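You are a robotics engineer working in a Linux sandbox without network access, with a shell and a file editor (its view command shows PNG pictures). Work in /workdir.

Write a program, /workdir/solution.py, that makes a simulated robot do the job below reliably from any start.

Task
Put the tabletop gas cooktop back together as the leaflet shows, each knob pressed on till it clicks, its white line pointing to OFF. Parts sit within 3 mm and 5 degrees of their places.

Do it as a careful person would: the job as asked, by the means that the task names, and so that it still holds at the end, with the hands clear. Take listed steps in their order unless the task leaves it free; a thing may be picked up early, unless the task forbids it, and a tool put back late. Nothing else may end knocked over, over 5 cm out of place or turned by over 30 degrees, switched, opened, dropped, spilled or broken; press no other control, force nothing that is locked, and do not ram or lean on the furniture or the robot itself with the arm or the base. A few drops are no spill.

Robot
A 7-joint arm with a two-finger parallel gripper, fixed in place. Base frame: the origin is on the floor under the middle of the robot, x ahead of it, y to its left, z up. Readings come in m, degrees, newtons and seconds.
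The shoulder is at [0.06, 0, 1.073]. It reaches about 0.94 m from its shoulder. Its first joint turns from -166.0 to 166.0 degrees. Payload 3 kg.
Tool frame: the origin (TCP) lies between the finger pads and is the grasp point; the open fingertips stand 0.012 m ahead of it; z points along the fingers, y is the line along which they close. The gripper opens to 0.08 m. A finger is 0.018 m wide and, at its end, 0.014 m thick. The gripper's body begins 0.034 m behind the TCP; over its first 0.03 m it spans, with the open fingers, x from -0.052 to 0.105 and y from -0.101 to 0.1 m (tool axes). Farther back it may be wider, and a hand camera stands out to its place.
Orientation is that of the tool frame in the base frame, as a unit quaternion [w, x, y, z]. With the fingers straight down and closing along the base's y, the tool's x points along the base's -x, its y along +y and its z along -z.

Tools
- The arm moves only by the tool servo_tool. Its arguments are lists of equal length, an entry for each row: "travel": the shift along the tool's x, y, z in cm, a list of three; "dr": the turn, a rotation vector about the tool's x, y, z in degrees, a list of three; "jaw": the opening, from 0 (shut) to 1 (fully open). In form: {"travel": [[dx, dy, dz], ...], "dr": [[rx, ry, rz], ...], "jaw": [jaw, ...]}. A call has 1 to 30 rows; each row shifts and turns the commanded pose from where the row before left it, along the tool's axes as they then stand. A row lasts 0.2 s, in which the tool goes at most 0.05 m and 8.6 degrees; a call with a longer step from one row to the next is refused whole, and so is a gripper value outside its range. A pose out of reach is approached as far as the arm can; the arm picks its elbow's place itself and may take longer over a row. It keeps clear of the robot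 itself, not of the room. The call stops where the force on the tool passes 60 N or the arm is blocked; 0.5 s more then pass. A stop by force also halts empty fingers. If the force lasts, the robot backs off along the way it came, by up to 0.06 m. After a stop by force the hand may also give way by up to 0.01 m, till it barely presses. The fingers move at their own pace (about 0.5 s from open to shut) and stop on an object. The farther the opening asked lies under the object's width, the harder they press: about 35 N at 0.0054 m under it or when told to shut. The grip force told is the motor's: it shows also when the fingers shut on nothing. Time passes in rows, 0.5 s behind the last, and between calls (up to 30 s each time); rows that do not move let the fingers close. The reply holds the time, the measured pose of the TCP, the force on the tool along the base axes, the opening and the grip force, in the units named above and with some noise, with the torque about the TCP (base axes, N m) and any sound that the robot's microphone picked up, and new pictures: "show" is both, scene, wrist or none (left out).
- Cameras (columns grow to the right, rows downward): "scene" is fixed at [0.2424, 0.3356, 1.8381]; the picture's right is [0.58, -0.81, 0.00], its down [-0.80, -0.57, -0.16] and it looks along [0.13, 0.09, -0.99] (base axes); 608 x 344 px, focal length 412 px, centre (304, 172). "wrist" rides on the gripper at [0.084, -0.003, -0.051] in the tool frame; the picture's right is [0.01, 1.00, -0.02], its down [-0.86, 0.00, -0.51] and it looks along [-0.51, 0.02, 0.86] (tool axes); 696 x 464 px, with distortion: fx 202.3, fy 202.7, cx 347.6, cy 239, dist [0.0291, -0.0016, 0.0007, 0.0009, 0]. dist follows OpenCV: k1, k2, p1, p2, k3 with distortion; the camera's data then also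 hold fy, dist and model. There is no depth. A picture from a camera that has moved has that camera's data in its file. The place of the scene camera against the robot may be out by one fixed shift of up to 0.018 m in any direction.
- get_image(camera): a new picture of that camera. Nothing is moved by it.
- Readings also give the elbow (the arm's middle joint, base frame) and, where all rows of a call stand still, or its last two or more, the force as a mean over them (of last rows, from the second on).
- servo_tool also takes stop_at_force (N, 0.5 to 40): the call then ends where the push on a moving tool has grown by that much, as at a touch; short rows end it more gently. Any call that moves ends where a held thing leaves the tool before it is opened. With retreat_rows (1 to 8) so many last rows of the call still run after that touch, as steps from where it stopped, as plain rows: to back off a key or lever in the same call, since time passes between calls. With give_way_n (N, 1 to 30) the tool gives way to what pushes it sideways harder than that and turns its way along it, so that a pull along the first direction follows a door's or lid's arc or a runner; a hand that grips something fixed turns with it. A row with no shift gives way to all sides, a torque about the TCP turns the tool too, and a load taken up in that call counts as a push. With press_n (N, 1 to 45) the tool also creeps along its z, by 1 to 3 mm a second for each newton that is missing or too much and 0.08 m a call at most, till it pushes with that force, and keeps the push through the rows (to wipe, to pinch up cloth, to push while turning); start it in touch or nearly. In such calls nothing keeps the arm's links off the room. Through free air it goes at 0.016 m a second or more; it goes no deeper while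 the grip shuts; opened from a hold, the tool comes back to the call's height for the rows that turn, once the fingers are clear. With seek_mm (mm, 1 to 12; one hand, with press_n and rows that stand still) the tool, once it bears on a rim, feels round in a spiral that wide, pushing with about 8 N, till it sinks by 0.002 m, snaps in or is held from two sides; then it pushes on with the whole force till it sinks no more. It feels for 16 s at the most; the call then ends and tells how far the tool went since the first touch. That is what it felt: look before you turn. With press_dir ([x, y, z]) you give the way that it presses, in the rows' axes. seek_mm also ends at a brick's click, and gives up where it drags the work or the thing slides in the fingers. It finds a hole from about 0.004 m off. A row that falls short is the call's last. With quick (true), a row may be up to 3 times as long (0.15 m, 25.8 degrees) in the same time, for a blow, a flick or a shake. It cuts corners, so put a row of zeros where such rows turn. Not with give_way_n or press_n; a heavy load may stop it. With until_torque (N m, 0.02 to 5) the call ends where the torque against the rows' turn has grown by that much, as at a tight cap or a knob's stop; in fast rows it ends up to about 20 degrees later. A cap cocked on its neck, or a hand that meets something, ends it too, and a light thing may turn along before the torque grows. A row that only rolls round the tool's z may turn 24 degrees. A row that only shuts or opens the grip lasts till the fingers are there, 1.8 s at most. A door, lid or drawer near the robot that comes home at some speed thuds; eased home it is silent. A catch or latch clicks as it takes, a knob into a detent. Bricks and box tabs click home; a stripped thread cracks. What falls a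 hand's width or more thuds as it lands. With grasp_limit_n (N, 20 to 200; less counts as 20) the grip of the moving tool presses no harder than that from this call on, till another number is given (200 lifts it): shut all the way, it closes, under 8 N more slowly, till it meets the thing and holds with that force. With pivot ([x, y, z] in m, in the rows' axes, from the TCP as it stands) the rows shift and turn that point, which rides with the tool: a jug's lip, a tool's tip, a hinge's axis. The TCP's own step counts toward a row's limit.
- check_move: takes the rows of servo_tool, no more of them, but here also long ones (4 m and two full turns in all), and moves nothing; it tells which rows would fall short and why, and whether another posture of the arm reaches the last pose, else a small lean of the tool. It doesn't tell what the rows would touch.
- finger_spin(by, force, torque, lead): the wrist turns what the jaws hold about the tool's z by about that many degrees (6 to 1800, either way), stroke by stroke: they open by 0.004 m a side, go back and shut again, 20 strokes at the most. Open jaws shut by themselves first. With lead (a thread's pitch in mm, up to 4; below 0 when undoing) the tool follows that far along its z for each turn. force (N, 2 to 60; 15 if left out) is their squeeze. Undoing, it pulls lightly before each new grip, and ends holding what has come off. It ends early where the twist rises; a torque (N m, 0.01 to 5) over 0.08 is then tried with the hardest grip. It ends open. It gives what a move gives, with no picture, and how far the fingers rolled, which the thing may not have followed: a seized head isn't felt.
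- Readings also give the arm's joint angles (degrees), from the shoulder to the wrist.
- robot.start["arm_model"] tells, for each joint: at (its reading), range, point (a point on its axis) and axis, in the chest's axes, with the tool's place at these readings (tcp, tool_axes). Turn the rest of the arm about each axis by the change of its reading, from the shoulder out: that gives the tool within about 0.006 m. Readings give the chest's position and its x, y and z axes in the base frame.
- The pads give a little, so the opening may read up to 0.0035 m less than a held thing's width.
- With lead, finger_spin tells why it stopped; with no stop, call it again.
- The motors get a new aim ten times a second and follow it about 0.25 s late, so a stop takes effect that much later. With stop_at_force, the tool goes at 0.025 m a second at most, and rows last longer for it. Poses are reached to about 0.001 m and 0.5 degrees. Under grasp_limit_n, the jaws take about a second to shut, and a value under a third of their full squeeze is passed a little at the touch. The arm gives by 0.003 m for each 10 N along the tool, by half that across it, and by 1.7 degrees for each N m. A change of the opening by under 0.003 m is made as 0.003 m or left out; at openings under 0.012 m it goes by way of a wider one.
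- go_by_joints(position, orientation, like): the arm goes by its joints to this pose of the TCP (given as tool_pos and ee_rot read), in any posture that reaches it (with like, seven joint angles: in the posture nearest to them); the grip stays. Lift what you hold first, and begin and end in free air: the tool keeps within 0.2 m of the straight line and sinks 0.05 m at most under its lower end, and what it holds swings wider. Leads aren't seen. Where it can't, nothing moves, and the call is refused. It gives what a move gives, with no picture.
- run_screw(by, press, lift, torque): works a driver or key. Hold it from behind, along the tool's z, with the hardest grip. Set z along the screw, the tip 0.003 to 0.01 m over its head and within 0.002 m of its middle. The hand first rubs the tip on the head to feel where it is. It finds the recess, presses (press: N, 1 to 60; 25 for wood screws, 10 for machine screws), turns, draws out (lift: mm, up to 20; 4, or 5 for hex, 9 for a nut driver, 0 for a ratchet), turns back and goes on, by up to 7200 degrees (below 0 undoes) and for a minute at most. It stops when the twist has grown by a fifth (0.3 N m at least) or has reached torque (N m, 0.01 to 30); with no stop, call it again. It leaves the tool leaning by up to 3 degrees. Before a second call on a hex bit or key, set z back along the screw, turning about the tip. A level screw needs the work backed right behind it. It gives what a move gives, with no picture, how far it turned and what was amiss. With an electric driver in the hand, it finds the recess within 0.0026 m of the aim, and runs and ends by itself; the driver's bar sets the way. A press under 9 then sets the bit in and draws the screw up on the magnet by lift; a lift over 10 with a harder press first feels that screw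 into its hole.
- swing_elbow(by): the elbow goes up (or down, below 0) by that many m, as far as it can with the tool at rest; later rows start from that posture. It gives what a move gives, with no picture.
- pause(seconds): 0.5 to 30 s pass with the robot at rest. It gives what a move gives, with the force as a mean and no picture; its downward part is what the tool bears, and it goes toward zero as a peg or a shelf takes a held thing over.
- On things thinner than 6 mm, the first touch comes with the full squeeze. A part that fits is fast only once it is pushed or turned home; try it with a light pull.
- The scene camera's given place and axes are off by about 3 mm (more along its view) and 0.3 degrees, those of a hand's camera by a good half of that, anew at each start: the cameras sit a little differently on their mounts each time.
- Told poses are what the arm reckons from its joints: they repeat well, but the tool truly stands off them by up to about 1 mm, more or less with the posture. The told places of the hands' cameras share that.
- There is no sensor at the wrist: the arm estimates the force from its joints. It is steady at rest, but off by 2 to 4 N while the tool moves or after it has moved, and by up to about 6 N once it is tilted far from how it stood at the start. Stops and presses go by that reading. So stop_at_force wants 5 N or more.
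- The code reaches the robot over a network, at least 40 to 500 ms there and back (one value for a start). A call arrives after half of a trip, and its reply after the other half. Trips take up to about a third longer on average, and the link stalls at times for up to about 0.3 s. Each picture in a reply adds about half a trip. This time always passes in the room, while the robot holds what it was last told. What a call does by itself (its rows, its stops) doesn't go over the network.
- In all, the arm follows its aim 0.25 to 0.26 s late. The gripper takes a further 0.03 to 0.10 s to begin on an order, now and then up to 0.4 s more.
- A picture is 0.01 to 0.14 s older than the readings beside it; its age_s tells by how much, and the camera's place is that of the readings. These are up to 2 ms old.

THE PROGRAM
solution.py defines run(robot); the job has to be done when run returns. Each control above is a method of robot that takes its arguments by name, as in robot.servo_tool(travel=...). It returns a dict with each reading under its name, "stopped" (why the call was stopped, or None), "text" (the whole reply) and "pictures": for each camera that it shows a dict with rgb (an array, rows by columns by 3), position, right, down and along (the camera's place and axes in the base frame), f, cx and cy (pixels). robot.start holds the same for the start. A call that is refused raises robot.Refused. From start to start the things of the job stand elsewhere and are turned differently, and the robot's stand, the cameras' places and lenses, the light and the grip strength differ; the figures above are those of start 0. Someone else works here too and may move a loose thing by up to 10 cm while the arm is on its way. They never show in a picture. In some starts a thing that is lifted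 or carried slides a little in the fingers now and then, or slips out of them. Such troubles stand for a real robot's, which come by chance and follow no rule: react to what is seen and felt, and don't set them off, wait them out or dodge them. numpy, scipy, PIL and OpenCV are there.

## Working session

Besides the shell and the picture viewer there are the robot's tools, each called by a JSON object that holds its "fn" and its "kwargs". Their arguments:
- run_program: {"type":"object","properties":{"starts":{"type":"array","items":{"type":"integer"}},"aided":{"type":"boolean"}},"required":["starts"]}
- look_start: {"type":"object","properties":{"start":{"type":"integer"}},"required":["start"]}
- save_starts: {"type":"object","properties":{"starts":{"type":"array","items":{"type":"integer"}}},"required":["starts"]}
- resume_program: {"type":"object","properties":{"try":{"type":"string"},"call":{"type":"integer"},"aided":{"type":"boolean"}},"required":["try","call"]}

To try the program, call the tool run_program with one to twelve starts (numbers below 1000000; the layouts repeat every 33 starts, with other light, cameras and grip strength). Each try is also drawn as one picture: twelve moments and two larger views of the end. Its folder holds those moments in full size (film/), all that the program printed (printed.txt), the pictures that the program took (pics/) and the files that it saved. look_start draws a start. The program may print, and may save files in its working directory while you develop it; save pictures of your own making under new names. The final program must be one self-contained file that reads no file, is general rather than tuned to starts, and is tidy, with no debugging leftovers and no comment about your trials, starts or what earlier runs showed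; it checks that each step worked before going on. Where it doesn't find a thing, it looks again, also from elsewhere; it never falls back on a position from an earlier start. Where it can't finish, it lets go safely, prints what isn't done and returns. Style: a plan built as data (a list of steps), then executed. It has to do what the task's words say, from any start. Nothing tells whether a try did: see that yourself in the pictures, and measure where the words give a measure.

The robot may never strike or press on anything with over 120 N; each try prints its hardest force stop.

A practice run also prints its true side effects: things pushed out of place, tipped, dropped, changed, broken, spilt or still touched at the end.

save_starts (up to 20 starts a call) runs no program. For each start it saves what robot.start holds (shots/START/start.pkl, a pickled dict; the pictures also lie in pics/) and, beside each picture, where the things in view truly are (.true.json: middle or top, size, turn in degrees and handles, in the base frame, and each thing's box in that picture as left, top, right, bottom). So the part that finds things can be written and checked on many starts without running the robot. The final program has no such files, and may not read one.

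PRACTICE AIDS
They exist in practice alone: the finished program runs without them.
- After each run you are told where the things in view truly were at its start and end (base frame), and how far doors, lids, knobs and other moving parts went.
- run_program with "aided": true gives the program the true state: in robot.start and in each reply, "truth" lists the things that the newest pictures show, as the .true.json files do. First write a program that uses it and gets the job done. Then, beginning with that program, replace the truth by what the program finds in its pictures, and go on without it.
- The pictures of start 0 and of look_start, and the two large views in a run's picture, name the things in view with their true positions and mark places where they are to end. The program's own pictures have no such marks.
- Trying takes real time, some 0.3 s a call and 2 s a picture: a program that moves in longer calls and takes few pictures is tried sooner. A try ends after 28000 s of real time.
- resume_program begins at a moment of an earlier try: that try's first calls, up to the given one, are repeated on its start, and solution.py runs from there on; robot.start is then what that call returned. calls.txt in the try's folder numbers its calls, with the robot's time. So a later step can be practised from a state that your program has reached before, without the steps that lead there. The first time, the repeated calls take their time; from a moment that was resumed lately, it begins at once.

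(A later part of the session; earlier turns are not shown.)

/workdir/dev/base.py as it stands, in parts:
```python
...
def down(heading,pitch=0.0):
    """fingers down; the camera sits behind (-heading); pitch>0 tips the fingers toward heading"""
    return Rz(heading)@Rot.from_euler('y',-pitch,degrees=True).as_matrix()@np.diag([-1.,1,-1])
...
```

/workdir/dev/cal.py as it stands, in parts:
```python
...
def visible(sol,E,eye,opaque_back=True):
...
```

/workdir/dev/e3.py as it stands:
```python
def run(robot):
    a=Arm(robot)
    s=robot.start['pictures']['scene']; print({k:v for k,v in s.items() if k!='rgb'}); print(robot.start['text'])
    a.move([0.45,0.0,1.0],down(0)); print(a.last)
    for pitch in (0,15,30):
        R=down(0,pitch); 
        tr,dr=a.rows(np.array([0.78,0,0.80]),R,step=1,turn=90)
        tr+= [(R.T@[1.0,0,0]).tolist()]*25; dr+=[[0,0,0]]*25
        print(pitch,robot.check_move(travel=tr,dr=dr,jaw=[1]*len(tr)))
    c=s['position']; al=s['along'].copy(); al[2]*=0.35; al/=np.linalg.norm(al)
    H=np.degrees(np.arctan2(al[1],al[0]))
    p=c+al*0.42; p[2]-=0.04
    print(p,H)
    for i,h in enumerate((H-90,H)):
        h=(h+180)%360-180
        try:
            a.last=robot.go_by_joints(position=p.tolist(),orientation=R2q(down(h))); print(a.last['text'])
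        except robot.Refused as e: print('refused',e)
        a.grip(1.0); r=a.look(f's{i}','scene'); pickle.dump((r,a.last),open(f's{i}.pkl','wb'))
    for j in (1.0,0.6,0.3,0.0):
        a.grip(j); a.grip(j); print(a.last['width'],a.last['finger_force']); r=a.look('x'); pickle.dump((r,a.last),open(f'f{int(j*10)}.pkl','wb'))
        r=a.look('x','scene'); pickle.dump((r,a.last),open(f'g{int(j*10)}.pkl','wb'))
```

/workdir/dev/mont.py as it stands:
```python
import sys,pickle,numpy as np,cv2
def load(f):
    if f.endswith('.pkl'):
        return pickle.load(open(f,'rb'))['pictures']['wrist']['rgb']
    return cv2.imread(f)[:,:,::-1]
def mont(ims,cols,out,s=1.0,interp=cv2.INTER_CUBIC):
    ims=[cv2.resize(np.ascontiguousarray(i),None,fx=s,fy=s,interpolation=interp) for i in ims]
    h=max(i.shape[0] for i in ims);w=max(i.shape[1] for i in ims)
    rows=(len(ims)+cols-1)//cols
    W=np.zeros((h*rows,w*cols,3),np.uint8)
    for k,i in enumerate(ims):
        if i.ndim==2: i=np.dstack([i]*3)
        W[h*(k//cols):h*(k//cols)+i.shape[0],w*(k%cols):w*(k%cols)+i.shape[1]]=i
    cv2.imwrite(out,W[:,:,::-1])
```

View /workdir/pics/a.png

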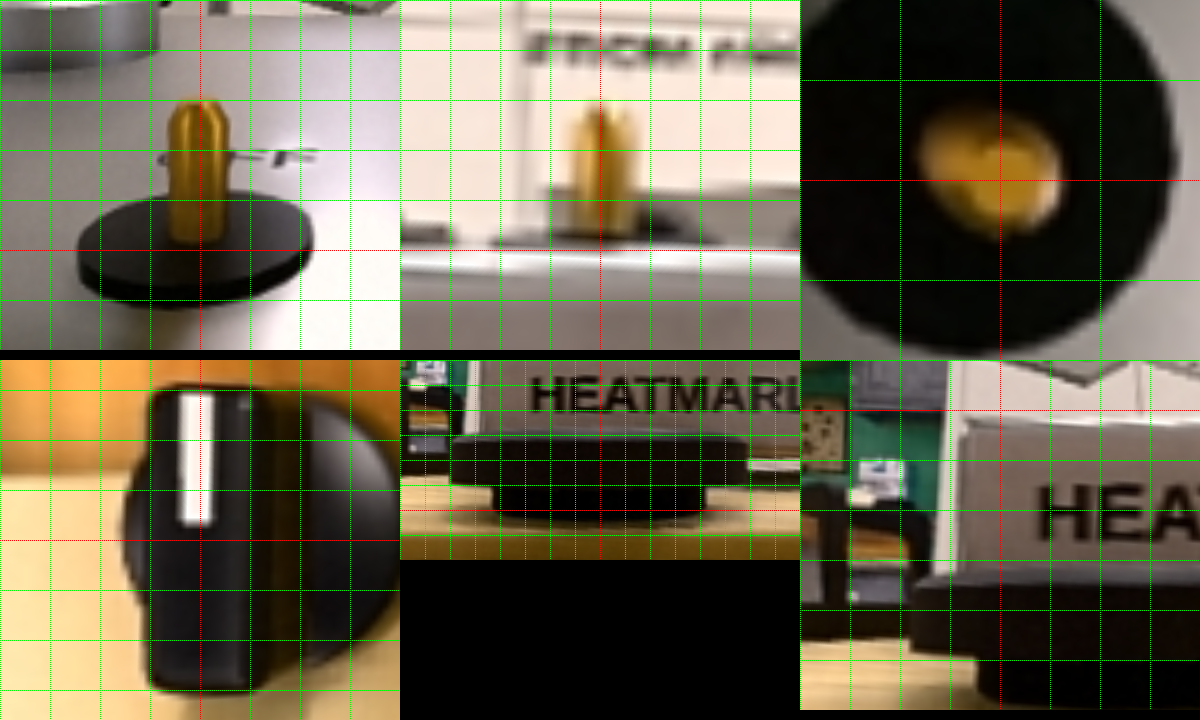

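```bash
mkdir -p /workdir/src; cd /workdir/src; cat > a_geometry.py <<'EOF'
"""Puts the tabletop gas cooktop together in the order of its leaflet.

Every part is found by fitting its shape to the edges in the hand camera's pictures: where it
lies, how it sits in the fingers, and how it stands once it is put down.
Lengths are in mm, angles in degrees, and poses are 4 x 4 matrices in the base frame.
"""
import itertools
from dataclasses import dataclass, field

import cv2
import numpy as np
from scipy.spatial.transform import Rotation


# ---------------------------------------------------------------------------- poses

UP = np.array([0.0, 0.0, 1.0])


def unit(v):
    return v / np.maximum(np.linalg.norm(v, axis=-1, keepdims=True), 1e-12)


def wrap(angle, low=-180.0):
    return (angle - low) % 360.0 + low


def direction(angle):
    return np.array([np.cos(np.radians(angle)), np.sin(np.radians(angle)), 0.0])


def bearing(v):
    return float(np.degrees(np.arctan2(v[1], v[0])))


def rotation(vector):
    return cv2.Rodrigues(np.radians(np.asarray(vector, float)))[0]


def rotation_vector(matrix):
    return Rotation.from_matrix(matrix[:3, :3]).as_rotvec(degrees=True)


def frame(place=(0, 0, 0), yaw=0.0, tilt=(0, 0, 0)):
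    pose = np.eye(4)
    pose[:3, :3] = rotation((0, 0, yaw)) @ rotation(tilt)
    pose[:3, 3] = place
    return pose


def inverse(pose):
    return np.linalg.inv(pose)


def apply(pose, points):
    return np.asarray(points, float) @ pose[:3, :3].T + pose[:3, 3]


def shifted(pose, by):
    return frame(by) @ pose


def turned(pose, vector, about):
    """The pose turned by a rotation vector about a point."""
    return frame(about, tilt=vector) @ shifted(pose, -np.asarray(about))


def lean(pose):
    """How far the pose's z is from upright."""
    return float(np.degrees(np.arccos(np.clip(pose[2, 2], -1, 1))))


def gap(a, b):
    return float(np.linalg.norm(a[:3, 3] - b[:3, 3]))


def grid(*axes):
    return np.stack(np.meshgrid(*axes, indexing="ij"), -1).reshape(-1, len(axes)).astype(float)


# ---------------------------------------------------------------------------- shapes
# An edge sample is a row: point, tangent, the normals of its two faces, the way out of the
# body, whether it shows also inside the outline, and the sign of the step in brightness.

def edge_rows(point, tangent, first, second, crease=False, sign=0, out=None):
    out = unit(first + second) if out is None else out
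    columns = [np.broadcast_to(c, point.shape) for c in (point, tangent, first, second, out)]
    return np.hstack(columns + [np.tile([float(crease), sign], (len(point), 1))])


def along(a, b, spacing):
    count = max(1, round(np.linalg.norm(b - a) / spacing))
    return a + (b - a) * ((np.arange(count) + 0.5) / count)[:, None]


class Section:
    """A counter-clockwise polygon that tells quickly which points it holds."""

    def __init__(self, corners):
        self.corners = np.array(corners, float)
        sides = np.roll(self.corners, -1, 0) - self.corners
        self.normals = unit(sides[:, ::-1] * (1, -1))
        self.low = self.corners.min(0) - 1
        self.cells = np.zeros((np.ptp(self.corners, axis=0) * 4 + 9).astype(int)[::-1], np.uint8)
        cv2.fillPoly(self.cells, [np.round((self.corners - self.low) * 4).astype(np.int32)], 1)

    def holds(self, a, b):
        rows, columns = self.cells.shape
        i = np.clip((b - self.low[1]) * 4 + 0.5, 0, rows - 1).astype(np.intp)
        j = np.clip((a - self.low[0]) * 4 + 0.5, 0, columns - 1).astype(np.intp)
        return self.cells[i, j] > 0


class Round:
    """A solid of revolution with a (radius, height) profile."""

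    def __init__(self, profile, at=(0, 0), creases=(), sign=1, spacing=3.0):
        self.section, self.at = Section(profile), np.array([*at, 0.0])
        normals, rows = self.section.normals, []
        for i, (radius, height) in enumerate(self.section.corners):
            if radius > 0:
                count = int(np.clip(2 * np.pi * radius / spacing, 12, 96))
                out = np.array([direction(a) for a in np.arange(count) * 360 / count])
                faces = [out * n[0] + UP * n[1] for n in (normals[i - 1], normals[i])]
                rows.append(edge_rows(self.at + out * radius + UP * height, np.cross(UP, out),
                                      *faces, i in creases, sign))
        self.edges = np.vstack(rows)

    def holds(self, points):
        p = points - self.at
        return self.section.holds(np.hypot(p[..., 0], p[..., 1]), p[..., 2])


class Slab:
    """An upright plate with bevelled edges and an (along, height) profile."""

    def __init__(self, profile, thickness, bevel, yaw=0.0, sign=1, spacing=3.0):
        self.section, self.axes = Section(profile), rotation((0, 0, yaw))
        self.half = thickness / 2 - bevel / 2
        ahead, across = self.axes[:, 0], self.axes[:, 1]
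        corners, normals = (v[:, :1] * ahead + v[:, 1:] * UP
                            for v in (self.section.corners, self.section.normals))
        mitre = normals + np.roll(normals, 1, 0)
        inset = corners - bevel * mitre / (mitre * normals).sum(1, keepdims=True)
        inner, rows = thickness / 2 - bevel, []
        for i, normal in enumerate(normals):
            j = (i + 1) % len(corners)
            tangent = unit(corners[j] - corners[i])
            for side in (across, -across):
                slope = unit(normal + side)
                rows.append(edge_rows(along(corners[i], corners[j], spacing) + side * inner,
                                      tangent, normal, slope, sign=sign))
                rows.append(edge_rows(along(inset[i], inset[j], spacing) + side * thickness / 2,
                                      tangent, slope, side, sign=sign))
            rows.append(edge_rows(corners[i] + along(-across * inner, across * inner, spacing),
                                  across, normals[i - 1], normal, sign=sign))
        self.edges = np.vstack(rows)

    def holds(self, points):
        p = points @ self.axes
        return (np.abs(p[..., 1]) < self.half) & self.section.holds(p[..., 0], p[..., 2])


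class Stripe:
    """A white rectangle painted on a level face."""

    def __init__(self, x, y, height):
        corners = np.array([(x[0], y[0], height), (x[1], y[0], height),
                            (x[1], y[1], height), (x[0], y[1], height)], float)
        self.edges = np.vstack([
            edge_rows(along(a, b, 1.5), unit(b - a), UP, UP, True, -1, np.cross(unit(b - a), UP))
            for a, b in zip(corners, np.roll(corners, -1, 0))])

    def holds(self, points):
        return np.zeros(points.shape[:-1], bool)


class Shape:
    """A rigid body made of solids. It looks the same again after `period` degrees (0: round)."""

    def __init__(self, kind, solids, period=0, brass=False):
        self.kind, self.solids, self.period, self.brass = kind, solids, period, brass
        self.edges = np.vstack([s.edges for s in solids])
        points = self.edges[:, :3]
        self.radius = float(np.hypot(points[:, 0], points[:, 1]).max())
        self.height = float(points[:, 2].max())
        self.middle = UP * (self.height + points[:, 2].min()) / 2
        self.extent = float(np.linalg.norm(points - self.middle, axis=1).max())

    def holds(self, points):
        return np.any([s.holds(points) for s in self.solids], 0)

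    def blocks(self, starts, ways):
        """Which rays meet the body."""
        offset = self.middle - starts
        nearest = (offset * ways).sum(1)
        chord = self.extent ** 2 - (offset ** 2).sum(1) + nearest ** 2
        met = np.zeros(len(starts), bool)
        near = np.flatnonzero((chord > 0) & (nearest + np.sqrt(np.abs(chord)) > 0))
        if len(near):
            half = np.sqrt(chord[near])
            depths = np.linspace(np.maximum(nearest[near] - half, 0), nearest[near] + half,
                                 int(np.clip(self.extent, 24, 64)), axis=1)
            met[near] = self.holds(starts[near, None] + ways[near, None] * depths[..., None]).any(1)
        return met


def drip_bowl(outer, hole):
    return Shape("bowl", [Round([
        (hole, 0), (outer - 0.5, 0), (outer, 0.5), (outer, 17), (outer - 0.8, 17.8),
        (outer - 3, 17.8), (outer - 3, 3), (hole + 3, 3), (hole + 3, 8), (hole, 8)], spacing=4)])


def burner_head(outer):
    return Shape("head", [Round([
        (outer - 16.6, 0), (outer - 12, 0), (outer - 12, 8.2), (outer, 8.2), (outer, 20),
        (outer - 5.1, 20), (outer - 6.6, 18.5), (outer - 6.6, 13), (outer - 16.6, 13)],
        creases=(4, 5, 6, 8), sign=0)], brass=True)


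def burner_cap(outer):
    return Shape("cap", [Round([
        (0, 0), (outer - 8.6, 0), (outer - 8.6, 6), (outer, 6), (outer, 13.2), (outer - 1, 14),
        (0, 15.5)], spacing=2)])


def pan_support(outer, tip):
    inner = outer - 7
    ring = Round([(inner + 0.5, 0), (outer - 0.5, 0), (outer, 0.5), (outer, 12), (outer - 1, 13),
                  (inner + 1, 13), (inner, 12), (inner, 0.5)], spacing=4)
    prong = [(inner + 1.2, 11), (outer, 11), (outer, 48.3), (outer - 3.5, 51.8), (tip + 1, 51.8),
             (tip, 50.8), (tip, 45.6), (outer - 8.8, 39.9)]
    return Shape("support", [ring] + [Slab(prong, 6.9, 0.7, yaw, spacing=5)
                                      for yaw in (45, 135, 225, 315)], period=90)


def control_knob():
    skirt = Round([(0, 0), (16.7, 0), (17.2, 0.5), (16.4, 9.2), (15, 11.8), (0, 11.8)], spacing=2)
    bar = Slab([(-15.8, 8), (15.8, 8), (15.8, 24.2), (13.9, 26.1), (-13.9, 26.1), (-15.8, 24.2)],
               13, 1.9, 90, spacing=2)
    return Shape("knob", [skirt, bar, Stripe((-1.5, 1.5), (2, 15), 26.1)], period=360)


def burner_cup(outer, at):
    return Round([(outer - 9, 0), (outer, 0), (outer, 14.5), (outer - 1.5, 16), (outer - 7.5, 16),
                  (outer - 9, 14.5)], at, creases=(2, 3, 4, 5), sign=0, spacing=4)


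def valve_stem(at):
    return [Round([(0, 0), (11.35, 0), (11.35, 2), (0, 2)], at, spacing=1.5),
            Round([(0, 2), (3, 2), (3, 12.5), (1.8, 15), (0, 15)], at, sign=0)]


# The cooktop's frame: origin in the middle of its plate, x to the right, y to the back (OFF).
LARGE_BURNER, SMALL_BURNER = (-105, 30), (115, 30)
LEFT_STEM, RIGHT_STEM = (-45, -88), (45, -88)
PLATE = np.array([210.0, 120.0])                    # half sizes
BOARD, BOARD_MIDDLE = np.array([450.0, 175.0]), np.array([0.0, -42.0])
BOARD_LEVEL, TABLE_LEVEL = -50.0, -58.0

FITTINGS = Shape("cooktop", [burner_cup(27, LARGE_BURNER), burner_cup(20, SMALL_BURNER),
                             *valve_stem(LEFT_STEM), *valve_stem(RIGHT_STEM)], period=360)
HOUSING = Shape("cooktop", [Slab([(-210, -3.5), (210, -3.5), (210, -3), (207, 0), (-207, 0),
                                  (-210, -3)], 236, 0.1, sign=0, spacing=12)], period=180)
LARGE_BOWL, SMALL_BOWL = drip_bowl(64, 28.5), drip_bowl(54, 21.5)
LARGE_HEAD, SMALL_HEAD = burner_head(28.6), burner_head(21.6)
LARGE_CAP, SMALL_CAP = burner_cap(29), burner_cap(22)
LARGE_SUPPORT, SMALL_SUPPORT = pan_support(72.5, 25.3), pan_support(62.5, 18.3)
KNOB = control_knob()


def hand_boxes(opening):
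    """The fingers, the gripper's body and its camera, as (low, high) corners in the tool frame."""
    w = opening / 2
    finger = [((-9, w, -6), (9, w + 14.5, 12)), ((-9.5, w + 6, -14), (9.5, w + 21, -6)),
              ((-11, w + 7, -34), (11, w + 27, -14))]
    other = [((a[0], -b[1], a[2]), (b[0], -a[1], b[2])) for a, b in finger]
    body = [((-24, -101, -64), (24, 101, -34)), ((-52, -101, -90), (45, 101, -48)),
            ((24, -22, -90), (105, 22, -34))]
    return np.array(finger + other + body, float)

EOF
cat > b_vision.py <<'EOF'

# ---------------------------------------------------------------------------- seeing

class View:
    """A picture with its camera and, for the hand camera, the hand that is in the way."""

    def __init__(self, picture, tool=None, opening=80.0, correction=np.eye(4)):
        u, _, vt = np.linalg.svd(np.array([picture[k] for k in ("right", "down", "along")]).T)
        self.told = frame(np.array(picture["position"]) * 1000)
        self.told[:3, :3] = u @ vt
        self.camera = self.told @ correction
        self.focal = np.array([picture["f"], picture.get("fy", picture["f"])])
        self.centre = np.array([picture["cx"], picture["cy"]])
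        self.distortion = picture.get("dist", np.zeros(5))
        self.image = cv2.GaussianBlur(np.asarray(picture["rgb"], np.float32), (0, 0), 0.6)
        self.tool, self.opening = tool, opening

    @property
    def eye(self):
        return self.camera[:3, 3]

    def project(self, points):
        q = (points - self.eye) @ self.camera[:3, :3]
        depth = np.maximum(q[..., 2], 1e-3)
        x, y = q[..., 0] / depth, q[..., 1] / depth
        k1, k2, p1, p2, k3 = self.distortion
        r2 = np.minimum(x * x + y * y, 6.0)
        gain = 1 + r2 * (k1 + r2 * (k2 + r2 * k3))
        return np.stack([x * gain + 2 * p1 * x * y + p2 * (r2 + 2 * x * x),
                         y * gain + 2 * p2 * x * y + p1 * (r2 + 2 * y * y)], -1) * self.focal + self.centre

    def sample(self, pixels):
        """Colours at a two-dimensional array of pixels."""
        return cv2.remap(self.image, np.clip(pixels, -1e4, 1e4).astype(np.float32), None,
                         cv2.INTER_LINEAR, borderMode=cv2.BORDER_REPLICATE)

    def shows(self, points, margin=2.5):
        """Which points are in the picture and neither behind nor before the hand."""
        pixels = self.project(points)
        seen = ((pixels > 4) & (pixels < np.array(self.image.shape[1::-1]) - 5)).all(-1)
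        if self.tool is not None:
            to_tool = inverse(self.tool)
            eye = apply(to_tool, self.eye)
            ways = apply(to_tool, points) - eye + 1e-9
            for low, high in hand_boxes(self.opening)[:7]:
                a, b = (low - margin - eye) / ways, (high + margin - eye) / ways
                seen &= np.minimum(a, b).max(-1) > np.maximum(a, b).min(-1)
        return seen

    def pixel_size(self, point):
        return float(np.linalg.norm(point - self.eye) / self.focal[0])

    def plan(self, pose, half, cell):
        """The picture as seen from straight above on the pose's xy plane, and where it is valid."""
        xs, ys = (np.arange(-h, h + cell / 2, cell) for h in half)
        points = apply(pose, grid(xs, ys, [0])).reshape(len(xs), len(ys), 3)
        return points, self.sample(self.project(points)), self.shows(points)


@dataclass
class Trace:
    """The edges of a body that a view should show."""
    rows: np.ndarray        # the edge samples, in the body's frame
    signs: np.ndarray       # +1 where it is brighter outside, -1 inside, 0 either
    share: float            # the part of the edges that nothing else hides

    def pixels(self, view, pose):
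        """Points in the room, their pixels and the edges' outward normals in the picture."""
        points = apply(pose, self.rows[:, :3])
        pixels = view.project(points)
        tangents, outs = (view.project(points + self.rows[:, k:k + 3] @ pose[:3, :3].T * 0.1) - pixels
                          for k in (3, 12))
        normals = unit(tangents)[:, ::-1] * (1, -1)
        return points, pixels, normals * np.where((normals * outs).sum(1) < 0, -1, 1)[:, None]


def trace(shape, pose, view, others=(), most=None):
    """The visible edges of a shape; `others` are (shape, pose) pairs that may hide or back it."""
    rows = shape.edges
    eye = apply(inverse(pose), view.eye)
    ways = unit(eye - rows[:, :3])
    first, second = (rows[:, 6:9] * ways).sum(1), (rows[:, 9:12] * ways).sum(1)
    keep = np.flatnonzero((first * second < 0) | ((rows[:, 15] > 0) & (np.minimum(first, second) > 0.05)))
    if most:
        keep = keep[::max(1, len(keep) // most)]
    rows, ways = rows[keep], ways[keep]
    starts = rows[:, :3] + unit(rows[:, 6:9] + rows[:, 9:12]) * 0.6
    beside = starts + unit(rows[:, 12:15] - ways * (rows[:, 12:15] * ways).sum(1, keepdims=True))
    keep = ~shape.blocks(starts, ways)
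    backed = np.flatnonzero(keep & (rows[:, 16] > 0))
    keep[backed] = ~shape.blocks(beside[backed], -ways[backed])
    rows, points = rows[keep], apply(pose, beside[keep])
    keep, signs = view.shows(points), rows[:, 16].copy()
    for other, other_pose in others:
        starts = apply(inverse(other_pose), points)
        ways = unit(apply(inverse(other_pose), view.eye) - starts)
        keep &= ~other.blocks(starts + 2 * ways, ways)
        signs[other.blocks(starts, -ways) & (signs > 0)] = 0
        if other.kind != "cooktop" and not other.brass and shape.kind in ("bowl", "support", "knob"):
            keep &= (signs != 0)
    return Trace(rows[keep], signs[keep], float(keep.mean()) if len(keep) else 0.0)


def contrast(inside, outside, signs):
    """The step in colour across edges, relative to their brightness."""
    step = outside - inside
    size = np.where(signs == 0, np.linalg.norm(step, axis=-1) / np.sqrt(3), step.mean(-1) * signs)
    return size / ((inside + outside).mean(-1) / 2 + 30)


def find_edges(view, pixels, normals, signs, reach):
    """How far along each normal the clearest edge lies, and its contrast."""
    steps = np.arange(-reach - 1.25, reach + 1.3, 0.25)
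    colours = view.sample(pixels[:, None] + normals[:, None] * steps[:, None])
    strength = contrast(colours[:, :-6], colours[:, 6:], signs[:, None])
    slope = strength * ((colours[:, :-6] + colours[:, 6:]).mean(-1) / 2 + 30)
    steps, each = steps[3:-3], np.arange(len(pixels))
    middle = slope[:, 2:-2]
    peaks = (middle >= slope[:, 1:-3]) & (middle >= slope[:, 3:-1])
    best = np.argmax(peaks * strength[:, 2:-2] * np.exp(-0.5 * (steps[2:-2] / reach) ** 2), 1) + 2
    a, b, c = slope[each, best - 2], slope[each, best], slope[each, best + 2]
    offsets = steps[best] + 0.25 * np.clip((a - c) / np.minimum(a - 2 * b + c, -1e-6), -1, 1)
    return offsets, strength[each, best] * peaks[each, best - 2]


def edge_equations(edges, pose, view, reach, pivot):
    """Weighted rows of the misfit: its slopes by the body's and the camera's shift and turn."""
    points, pixels, normals = edges.pixels(view, pose)
    offsets, strength = find_edges(view, pixels, normals, edges.signs, reach)
    pull = np.stack([((view.project(points + axis * 0.1) - pixels) * normals).sum(1) * 10
                     for axis in np.eye(3)], 1)
    axes, degree = view.camera[:3, :3], np.radians(1)
    slopes = np.hstack([pull, np.cross(points - pivot, pull) * degree,
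                        -pull @ axes, -np.cross(points - view.eye, pull) @ axes * degree])
    weights = np.clip((strength - 0.03) / 0.15, 0, 1) * min(1.0, 80 / len(points)) / 0.4 ** 2
    return slopes, offsets, weights


def fit(shapes, guess, views, spread, others=(), axes=np.eye(3), pivot=None, prior=None,
        reaches=(5, 4, 3, 2, 1.5, 1.5), camera_spread=None):
    """The pose at which the shapes' edges lie best on those in the views.

    `spread` tells how far it may lie from `prior`, in shifts and turns along `axes`.
    With `camera_spread` the views' common camera error is solved for too, and applied to them.
    """
    pose, prior = guess, guess if prior is None else prior
    pivot = apply(inverse(prior), apply(prior, shapes[0].middle) if pivot is None else pivot)
    to_axes = np.kron(np.eye(2), axes.T)
    stiffness = np.zeros((12, 12))
    stiffness[:6, :6] = to_axes.T @ np.diag(1 / np.square(spread)) @ to_axes
    stiffness[6:, 6:] = np.diag(1 / np.square(camera_spread or [1e-4] * 6))
    for turn, reach in enumerate(reaches):
        if turn % 2 == 0:
            traces = [(trace(s, pose, v, others), v) for v in views for s in shapes]
            traces = [(t, v) for t, v in traces if len(t.rows) > 3]
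        if not traces:
            break
        centre = apply(pose, pivot)
        slopes, offsets, weights = map(np.concatenate, zip(*[
            edge_equations(t, pose, v, reach, centre) for t, v in traces]))
        correction = inverse(views[0].told) @ views[0].camera if camera_spread else np.eye(4)
        so_far = np.r_[centre - apply(prior, pivot), rotation_vector(pose @ inverse(prior)),
                       correction[:3, 3], rotation_vector(correction)]
        step = np.zeros(12)
        for scale in np.array([1.0, 0.5, 0.3, 0.25]) * reach:
            weighted = slopes.T * weights / (1 + ((offsets - slopes @ step) / scale) ** 2) ** 2
            step = np.linalg.solve(weighted @ slopes + stiffness, weighted @ offsets - stiffness @ so_far)
        pose = shifted(turned(pose, step[3:6], centre), step[:3])
        if camera_spread:
            for view in views:
                view.camera = view.camera @ frame(step[6:9], tilt=step[9:])
    return pose


def agreement(shape, pose, views, others=()):
    """The part of the shape's visible edges that the views bear out; 0 if too few are visible."""
    hits, share = [], 0.0
    for view in views:
        edges = trace(shape, pose, view, others)
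        if len(edges.rows) > 8:
            _, pixels, normals = edges.pixels(view, pose)
            offsets, strength = find_edges(view, pixels, normals, edges.signs, 1.5)
            needed = np.where(edges.signs > 0, 0.2, 0.07)
            hits.append(np.clip(2 - np.abs(offsets) / 0.6, 0, 1) * np.clip(strength / needed, 0, 1) ** 2)
            share += edges.share
    return float(np.concatenate(hits).mean() * min(1.0, share / 0.35)) if hits else 0.0


def best_starts(shape, poses, shifts, view, cell, others=(), count=3):
    """Of the poses, each moved by each shift, the few whose edges show most contrast."""
    found = []
    for pose in poses:
        edges = trace(shape, pose, view, others, most=110)
        if len(edges.rows) < 8:
            continue
        points, _, normals = edges.pixels(view, pose)
        pixels = view.project(points + shifts[:, None])
        across = normals * max(1.2, 0.7 * cell / view.pixel_size(pose[:3, 3]))
        steps = contrast(view.sample(pixels - across), view.sample(pixels + across), edges.signs)
        scores = np.clip(steps / np.where(edges.signs > 0, 0.7, 0.35), -0.5, 1).mean(1)
        found.append((scores.max() * min(1.0, edges.share / 0.35), shifted(pose, shifts[scores.argmax()])))
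    return [pose for _, pose in sorted(found, key=lambda f: -f[0])[:count]]


def peaks(score, count, apart):
    """Indices of the highest separate maxima of a map."""
    top = (score >= cv2.dilate(score, np.ones((apart, apart), np.uint8))) & (score > 0)
    found = np.argwhere(top)
    return [tuple(i) for i in found[np.argsort(-score[top])[:count]]]


def cooktop_guesses(view, centre, levels):
    """Poses at which a bare metal rectangle of the plate's size is surrounded by wood."""
    cell, found = 6.0, []
    a, b = (PLATE / cell).astype(int)
    for level in levels:
        points, colours, valid = view.plan(frame((*centre[:2], level)), (900, 900), cell)
        wood = np.clip((colours[..., 0] - colours[..., 2]) / (colours.sum(-1) + 30) / 0.15, 0, 1)
        layers = np.dstack([wood, np.minimum(colours.mean(-1) / 70, 1)]) * valid[..., None]
        layers = np.dstack([layers[..., 0], layers[..., 1] * (1 - layers[..., 0])]).astype(np.float32)
        middle = (np.array(wood.shape) - 1) / 2
        for yaw in range(0, 180, 4):
            warp = cv2.getRotationMatrix2D(tuple(middle), -yaw, 1)
            wood, metal = cv2.split(cv2.warpAffine(layers, warp, valid.shape))
            ends, sides = (cv2.blur(wood - metal, size) for size in ((2 * b, 3), (3, 2 * a)))
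            score = 2 * cv2.blur(metal, (2 * b, 2 * a))
            for sign in (-1, 1):
                score += (np.roll(ends, sign * (a + 2), 0) - np.roll(ends, sign * (a - 2), 0)) / 2
                score += (np.roll(sides, sign * (b + 2), 1) - np.roll(sides, sign * (b - 2), 1)) / 4
            for index in peaks(score, 2, 15):
                pose = frame((*centre[:2], level), yaw) @ frame((*(index - middle) * cell, 0))
                found.append((score[index], pose))
    guesses = []
    for _, pose in sorted(found, key=lambda f: -f[0]):
        if all(gap(pose, g) > 45 for g in guesses):
            guesses.append(pose)
    return [g @ frame(yaw=flip) for g in guesses[:4] for flip in (0, 180)]


LEVEL = (20, 20, 10, 0.01, 0.01, 10)        # spread of a pose that is known to be level


def find_cooktop(view, centre, levels=(780, 800, 820)):
    """The likeliest pose of the cooktop in a view, and how well it agrees."""
    best = (0.0, None)
    for guess in cooktop_guesses(view, centre, levels):
        poses = [guess @ frame((0, 0, z), yaw) for z in (-12, 0, 12) for yaw in (-3, -1, 1, 3)]
        steps = np.arange(-30, 31, 3)
        for start in best_starts(FITTINGS, poses, grid(steps, steps, [0]), view, 3, count=2):
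            pose = fit([FITTINGS, HOUSING], start, [view], LEVEL)
            score = agreement(FITTINGS, pose, [view]) * agreement(HOUSING, pose, [view])
            best = max(best, (np.sqrt(score), pose), key=lambda b: b[0])
    return best

EOF
cd ..; cat src/a_geometry.py src/b_vision.py > dev/sol.py; cd dev; cat > t1.py <<'EOF'
from sol import *
import pickle,time,json
from mont import mont
ims=[];res={}
for i in range(12):
    d=pickle.load(open(f'../shots/{i}/start.pkl','rb')); v=View(d['pictures']['scene'])
    t=time.time(); s,p=find_cooktop(v,np.array([400,200.]))
    th=json.load(open(f'../shots/{i}/pics/000_scene.true.json'))['things']
    print(i,round(s,2),p[:3,3].round(),round(bearing(p[:,0]),1),th[0]['yaw'],th[0]['foot_top_z'][0],round(time.time()-t,1))
    _,c,_=v.plan(p@frame((0,0,-55)),(600,400),2.); c=np.ascontiguousarray(c.transpose(1,0,2)[::-1]).astype(np.uint8)
    for y in (-120,120,150,180): c[200-y//2,::3]=(255,0,0)
    for x in (-300,-210,210,300): c[::3,300+x//2]=(255,0,0)
    ims.append(c)
mont(ims,3,'../pics/a.png')
EOF
python3 t1.py
```

```text
0 0.77 [467. 508. 795.] -47.7 -48.0 0.748 1.7
1 0.71 [768. 220. 796.] -80.0 -80.0 0.751 1.8
2 0.77 [445. 566. 787.] -31.0 -31.0 0.746 1.8
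3 0.86 [415. 508. 790.] -40.2 -40.0 0.742 2.1
4 0.78 [687. 219. 794.] -78.8 -79.0 0.757 1.7
5 0.71 [606. 376. 789.] -58.8 -59.0 0.745 1.7
6 0.72 [438. 632. 775.] -35.0 -35.0 0.744 1.7
7 0.72 [566. 327. 786.] -53.1 -53.0 0.75 1.9
8 0.61 [541. 600. 788.] -43.6 -43.0 0.758 1.7
9 0.81 [388. 490. 800.] -39.9 -40.0 0.749 1.6
10 0.74 [667. 480. 799.] -57.2 -57.0 0.754 2.0
11 0.76 [662. 200. 795.] -78.6 -79.0 0.753 1.7
```

View /workdir/pics/a.png

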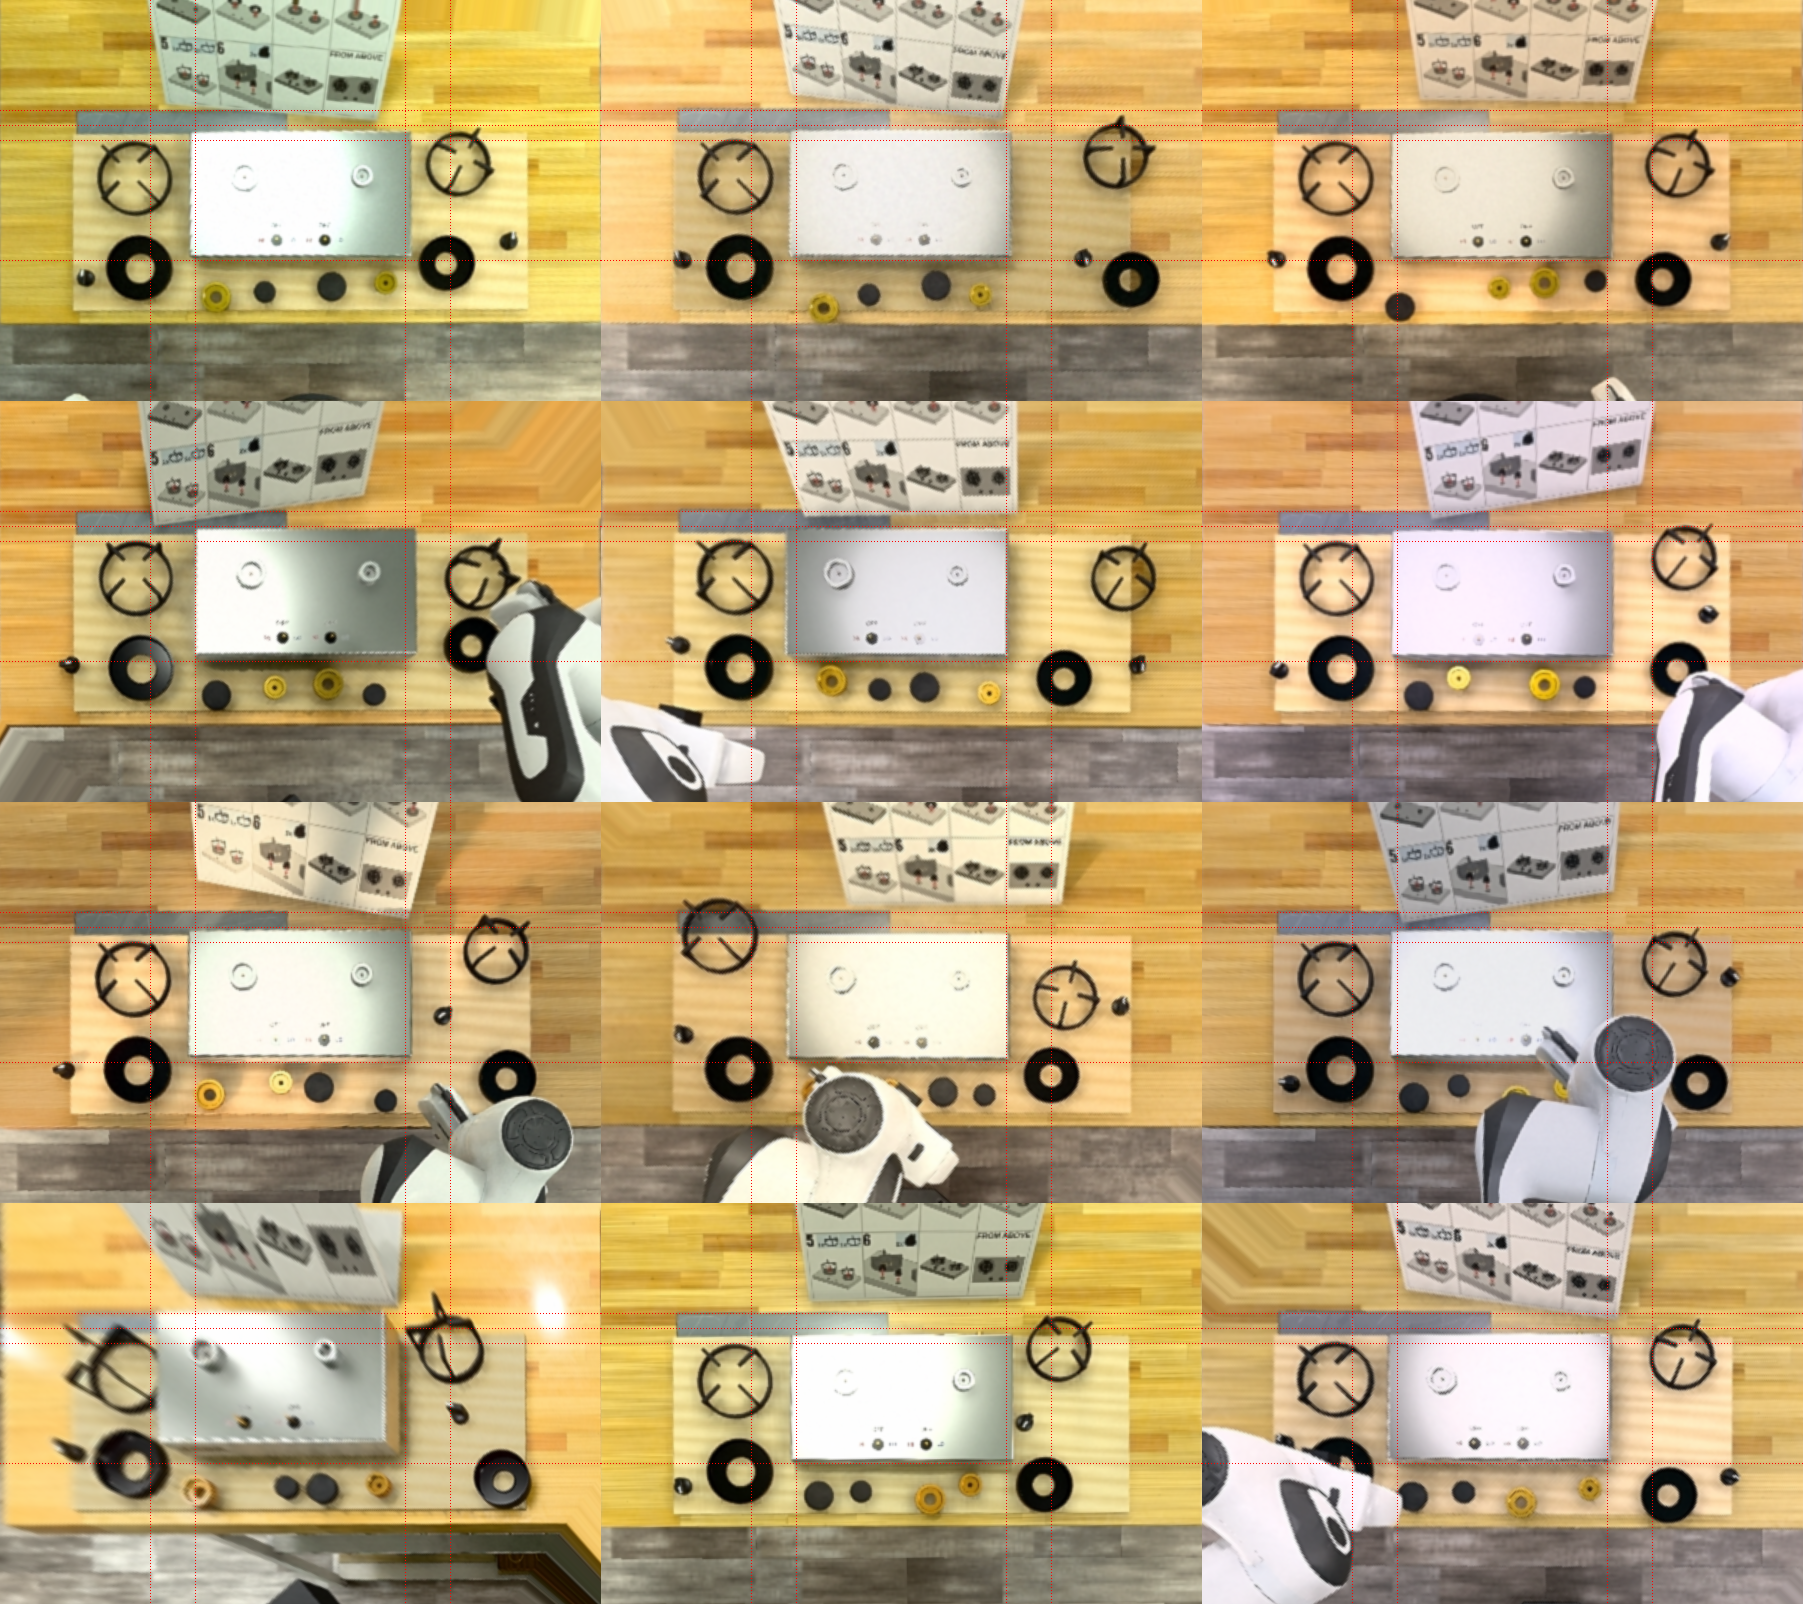

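```bash
cd /workdir/src; cat > c_world.py <<'EOF'

# ---------------------------------------------------------------------------- the worktop

@dataclass(eq=False)
class Part:
    shape: Shape
    pose: np.ndarray
    score: float = 0.0
    fitted: bool = False


def ground(points):
    """The level of the bare plate, board or table under points of the cooktop's frame."""
    xy = points[..., :2]
    level = np.where((np.abs(xy - BOARD_MIDDLE) < BOARD).all(-1), BOARD_LEVEL, TABLE_LEVEL)
    return np.where((np.abs(xy) < PLATE).all(-1), 0.0, level)


def leaflet(points):
    """The height of the space behind the cooktop in which the leaflet leans."""
    height = np.clip((points[..., 1] - 145) * 3.5, 0, 320)
    return TABLE_LEVEL + height * (np.abs(points[..., 0]) < 305)


class Relief:
    """A height map of the worktop with the things on it."""
    CELL, HALF = 2.0, np.array([760.0, 460.0])
    MARGINS = (8, 5, 3, 1)

    def __init__(self, cooktop, bodies):
        self.to_cooktop = inverse(cooktop)
        xs, ys = (np.arange(-h, h + 1, self.CELL) for h in self.HALF)
        cells = grid(xs, ys).reshape(len(xs), len(ys), 2)
        self.solid = ground(cells).astype(np.float32)
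        for shape, pose in bodies:
            points = apply(self.to_cooktop @ pose, shape.cloud)
            np.maximum.at(self.solid, self.index(points), points[:, 2])
        heights = np.maximum(self.solid, leaflet(cells)).astype(np.float32)
        self.grown = {m: cv2.dilate(heights, cv2.getStructuringElement(cv2.MORPH_ELLIPSE, (m | 1, m | 1)))
                      + m / 2 for m in self.MARGINS}

    def index(self, points):
        cells = np.round((np.clip(points[..., :2], -self.HALF, self.HALF) + self.HALF) / self.CELL)
        return cells[..., 0].astype(int), cells[..., 1].astype(int)

    def headroom(self, points, margin=None):
        """How far the points could sink before they touch, or come within the margin."""
        points = apply(self.to_cooktop, points)
        heights = self.grown[margin] if margin else self.solid
        return float((points[..., 2] - heights[self.index(points)]).min())

    def room(self, points):
        """The widest margin that the points keep, or 0."""
        return next((m for m in self.MARGINS if self.headroom(points, m) > 0), 0)

    def rested(self, shape, pose):
        """The pose raised or lowered till the shape just touches."""
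        return shifted(pose, -UP * self.headroom(apply(pose, shape.cloud)))


def darkness(colours, brass):
    """How much like the black, or the brass, parts colours are."""
    if brass:
        return np.log((colours[..., :2].mean(-1) + 25) / (colours[..., 2] + 25)) - 0.3 * np.log(colours[..., 2] + 25)
    return -np.log(colours.max(-1) + 25)


def part_spots(shape, view, cooktop, centre, half, count):
    """Places around a centre at which something of the shape's size and colour lies."""
    cell, spots = 2.5, []
    height = 8 if shape.kind == "support" else 0.7 * shape.height
    hole = {"bowl": 0.45, "support": 0.89}.get(shape.kind, 0) * shape.radius
    steps = np.arange(-36, 37) * cell
    radii = np.hypot(*np.meshgrid(steps, steps))
    body = (radii < shape.radius) & (radii >= hole)
    around = ~body & (radii < shape.radius + 11) & (radii > hole - 11)
    kernel = (body / body.sum() - around / around.sum()).astype(np.float32)
    centre = apply(inverse(cooktop), centre)
    for level in (BOARD_LEVEL, 0):
        plane = cooktop @ frame((*centre[:2], level + height))
        points, colours, valid = view.plan(plane, np.add(half, shape.radius), cell)
        dark = darkness(colours, shape.brass)
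        dark[~valid] = np.median(dark[valid]) if valid.any() else 0
        score = cv2.filter2D(dark, -1, kernel)
        local = apply(inverse(cooktop), points)
        score[((ground(local) == 0) != (level == 0)) | (leaflet(local) > 150) | (local[..., 1] < -265)] = 0
        spots += [(score[i], points[i] - UP * height) for i in peaks(score, count, 9) if score[i] > 0.1]
    return [place for _, place in sorted(spots, key=lambda s: -s[0])[:count]]


def has_colour(shape, pose, view, others):
    """Whether the inside of the shape's outline is brass or black, as the shape is."""
    rows = trace(shape, pose, view, others).rows
    rows = rows[rows[:, 16] >= 0]
    if len(rows) < 8:
        return False
    colours = view.sample(view.project(apply(pose, rows[:, :3] - 2.5 * rows[:, 12:15]))[None])[0]
    red, green, blue = np.median(colours, 0)
    if shape.brass:
        return blue < 0.62 * min(red, green) and green > 25
    return max(red, green, blue) < 125 and min(red, green) - blue < 45


def postures(shape, tilted):
    """Ways in which the shape may lie: upright at any turn, or also leaning."""
    yaws = np.arange(0, max(shape.period, 1), 10 if shape.kind == "support" else 20)
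    most = min(28.0, np.degrees(np.arcsin(min(1.0, 20 / shape.radius))))
    tilts = [np.zeros(3)]
    if tilted:
        tilts = [direction(a) * most * k for a in range(0, 360, 45) for k in (0.5, 1)]
    return [frame(tilt=t) @ frame(yaw=yaw) for t in tilts for yaw in yaws]


LYING = (8, 8, 4, 8, 8, 15)         # spread of a pose that may lean
STANDING = (8, 8, 1, 0.5, 0.5, 15)  # and of one that stands flat on a known level


def stripe_contrast(pose, views):
    """How much brighter than its sides the place of a knob's white line is."""
    points = apply(pose, grid([-3.8, 0, 3.8], [5, 8.5, 12], [26.1])).reshape(3, 3, 3)
    shades = [view.sample(view.project(points)).min(-1) for view in views]
    return float(np.mean([s[1] - (s[0] + s[2]) / 2 for s in shades]))


def refine(shape, start, views, relief, others):
    """The part that is fitted from a start, flat unless it agrees clearly better when it leans."""
    if shape is KNOB:
        start = fit([shape], start, views, LYING, others, reaches=(4, 3, 2))
        start = max((start, start @ frame(yaw=180)), key=lambda p: stripe_contrast(p, views))
    free = fit([shape], start, views, LYING, others)
    afloat = abs(relief.headroom(apply(free, shape.cloud)))
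    best = Part(shape, free, agreement(shape, free, views, others) - 0.03 * max(0.0, afloat - 4))
    if lean(free) < 12:
        flat = relief.rested(shape, frame(free[:3, 3], bearing(free[:, 0])))
        flat = fit([shape], flat, views, STANDING, others, reaches=(3, 2, 1.5, 1.5))
        score = agreement(shape, flat, views, others)
        if score > best.score - 0.04:
            best = Part(shape, flat, score)
    if not has_colour(shape, best.pose, views[-1], others):
        best.score = 0.0
    return best


def part_at(shape, place, views, relief, others, tilted=False):
    """The best fit of the shape near a place."""
    poses = [shifted(relief.rested(shape, shifted(p, place - p[:3, :3] @ shape.middle * (1, 1, 0))), UP * 0)
             for p in postures(shape, tilted)]
    steps = np.arange(-10, 11, 2)
    starts = best_starts(shape, poses, grid(steps, steps, [0]), views[-1], 2, others, 4 if tilted else 2)
    return max((refine(shape, s, views, relief, others) for s in starts),
               key=lambda p: p.score, default=Part(shape, frame(place)))

EOF
cat > d_arm.py <<'EOF'

# ---------------------------------------------------------------------------- the arm

FINGERS_DOWN = np.diag([-1.0, 1.0, -1.0, 1.0])
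OPEN = 80.0


class Trouble(Exception):
    """A step went wrong in a way that a new attempt may mend."""


def hand_frame(place, heading, pitch=0.0):
    """A tool pose: fingers down, tipped by `pitch` toward `heading`, the camera behind them."""
    return frame(place, heading, (0, -pitch, 0)) @ FINGERS_DOWN


def hand_points(opening):
    """Points on the faces of the hand, in the tool frame."""
    found = []
    for number, (low, high) in enumerate(hand_boxes(opening)):
        spacing = 4 if number < 6 else 8
        points = grid(*[np.linspace(a, b, int((b - a) / spacing) + 2) for a, b in zip(low, high)])
        found.append(points[(np.isclose(points, high) | np.isclose(points, low) & (True, True, False)).any(1)])
    return np.vstack(found)


class Arm:
    """Moves the robot and keeps its latest readings."""
    TWISTS = (-105.0, 200.0)    # headings of the hand, from the way out, that the last joint allows

    def __init__(self, robot):
        self.robot, self.reading, self.opening = robot, robot.start, OPEN
        model = robot.start["arm_model"]
        joints = np.array(model["point"]) * 1000
        self.shoulder = joints[0] + np.array(robot.start["chest position"]) * 1000
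        self.span = np.linalg.norm(joints[3] - joints[0]) + np.linalg.norm(joints[4] - joints[3])
        wrist = (np.array(model["tcp"]) * 1000 - joints[4]) @ np.array(model["tool_axes"]).T
        self.wrist_length, self.wrist_offset = wrist[2], np.hypot(*wrist[:2])
        self.camera = inverse(self.pose) @ View(robot.start["pictures"]["wrist"]).told
        self.correction = np.eye(4)

    @property
    def pose(self):
        w, x, y, z = self.reading["ee_rot"]
        pose = frame(np.array(self.reading["tool_pos"]) * 1000)
        pose[:3, :3] = Rotation.from_quat([x, y, z, w]).as_matrix()
        return pose

    @property
    def width(self):
        return self.reading["width"] * 1000

    def look(self):
        picture = self.robot.get_image(camera="wrist")["pictures"]["wrist"]
        view = View(picture, None, self.width, self.correction)
        view.tool = view.told @ inverse(self.camera)
        return view

    def azimuth(self, place):
        return bearing(place - self.shoulder)

    def attitude(self, pose):
        """The heading of the hand, and its tilt as a level rotation vector."""
        level = (pose @ FINGERS_DOWN)[:3, :3]
        tilt = unit(np.cross(UP, level[:, 2])) * lean(level)
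        return bearing(rotation(-tilt) @ level[:, 0]), tilt

    def twist(self, pose):
        return wrap(self.attitude(pose)[0] - self.azimuth(pose[:3, 3]), -132)

    def slack(self, pose):
        """How far from stretched the arm is at a pose."""
        offset = pose[:3, 3] - self.wrist_length * pose[:3, 2] - self.shoulder
        axial = offset @ pose[:3, 2]
        return self.span - np.hypot(axial, np.sqrt(offset @ offset - axial ** 2) - self.wrist_offset)

    def reaches(self, pose, slack=3.0):
        return self.slack(pose) > slack and self.TWISTS[0] < self.twist(pose) < self.TWISTS[1]

    def path(self, start, goal, stride):
        """Poses along a straight line, with the hand turning the way that its last joint can."""
        (first, tilt), (last, goal_tilt) = self.attitude(start), self.attitude(goal)
        turn = wrap(last - first)
        if abs(turn) > 25:
            turn = (self.twist(goal) - self.twist(start)
                    + self.azimuth(goal[:3, 3]) - self.azimuth(start[:3, 3]))
        count = int(max(gap(start, goal) / stride, np.hypot(turn, np.linalg.norm(goal_tilt - tilt)) / 7.5)) + 1
        return [frame(start[:3, 3] + (goal - start)[:3, 3] * k, tilt=tilt + (goal_tilt - tilt) * k)
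                @ hand_frame((0, 0, 0), first + turn * k) for k in np.arange(1, count + 1) / count]

    def servo(self, steps, **options):
        """Runs rows, given as pose changes in the tool frame, and tells why they were stopped."""
        for first in range(0, len(steps), 30):
            rows = steps[first:first + 30]
            self.reading = self.robot.servo_tool(
                travel=[(row[:3, 3] / 10).tolist() for row in rows],
                dr=[rotation_vector(row).tolist() for row in rows],
                jaw=[self.opening / OPEN] * len(rows), **options)
            if self.reading["stopped"]:
                return self.reading["stopped"]
        return None

    def move(self, goal, stride=40.0, **options):
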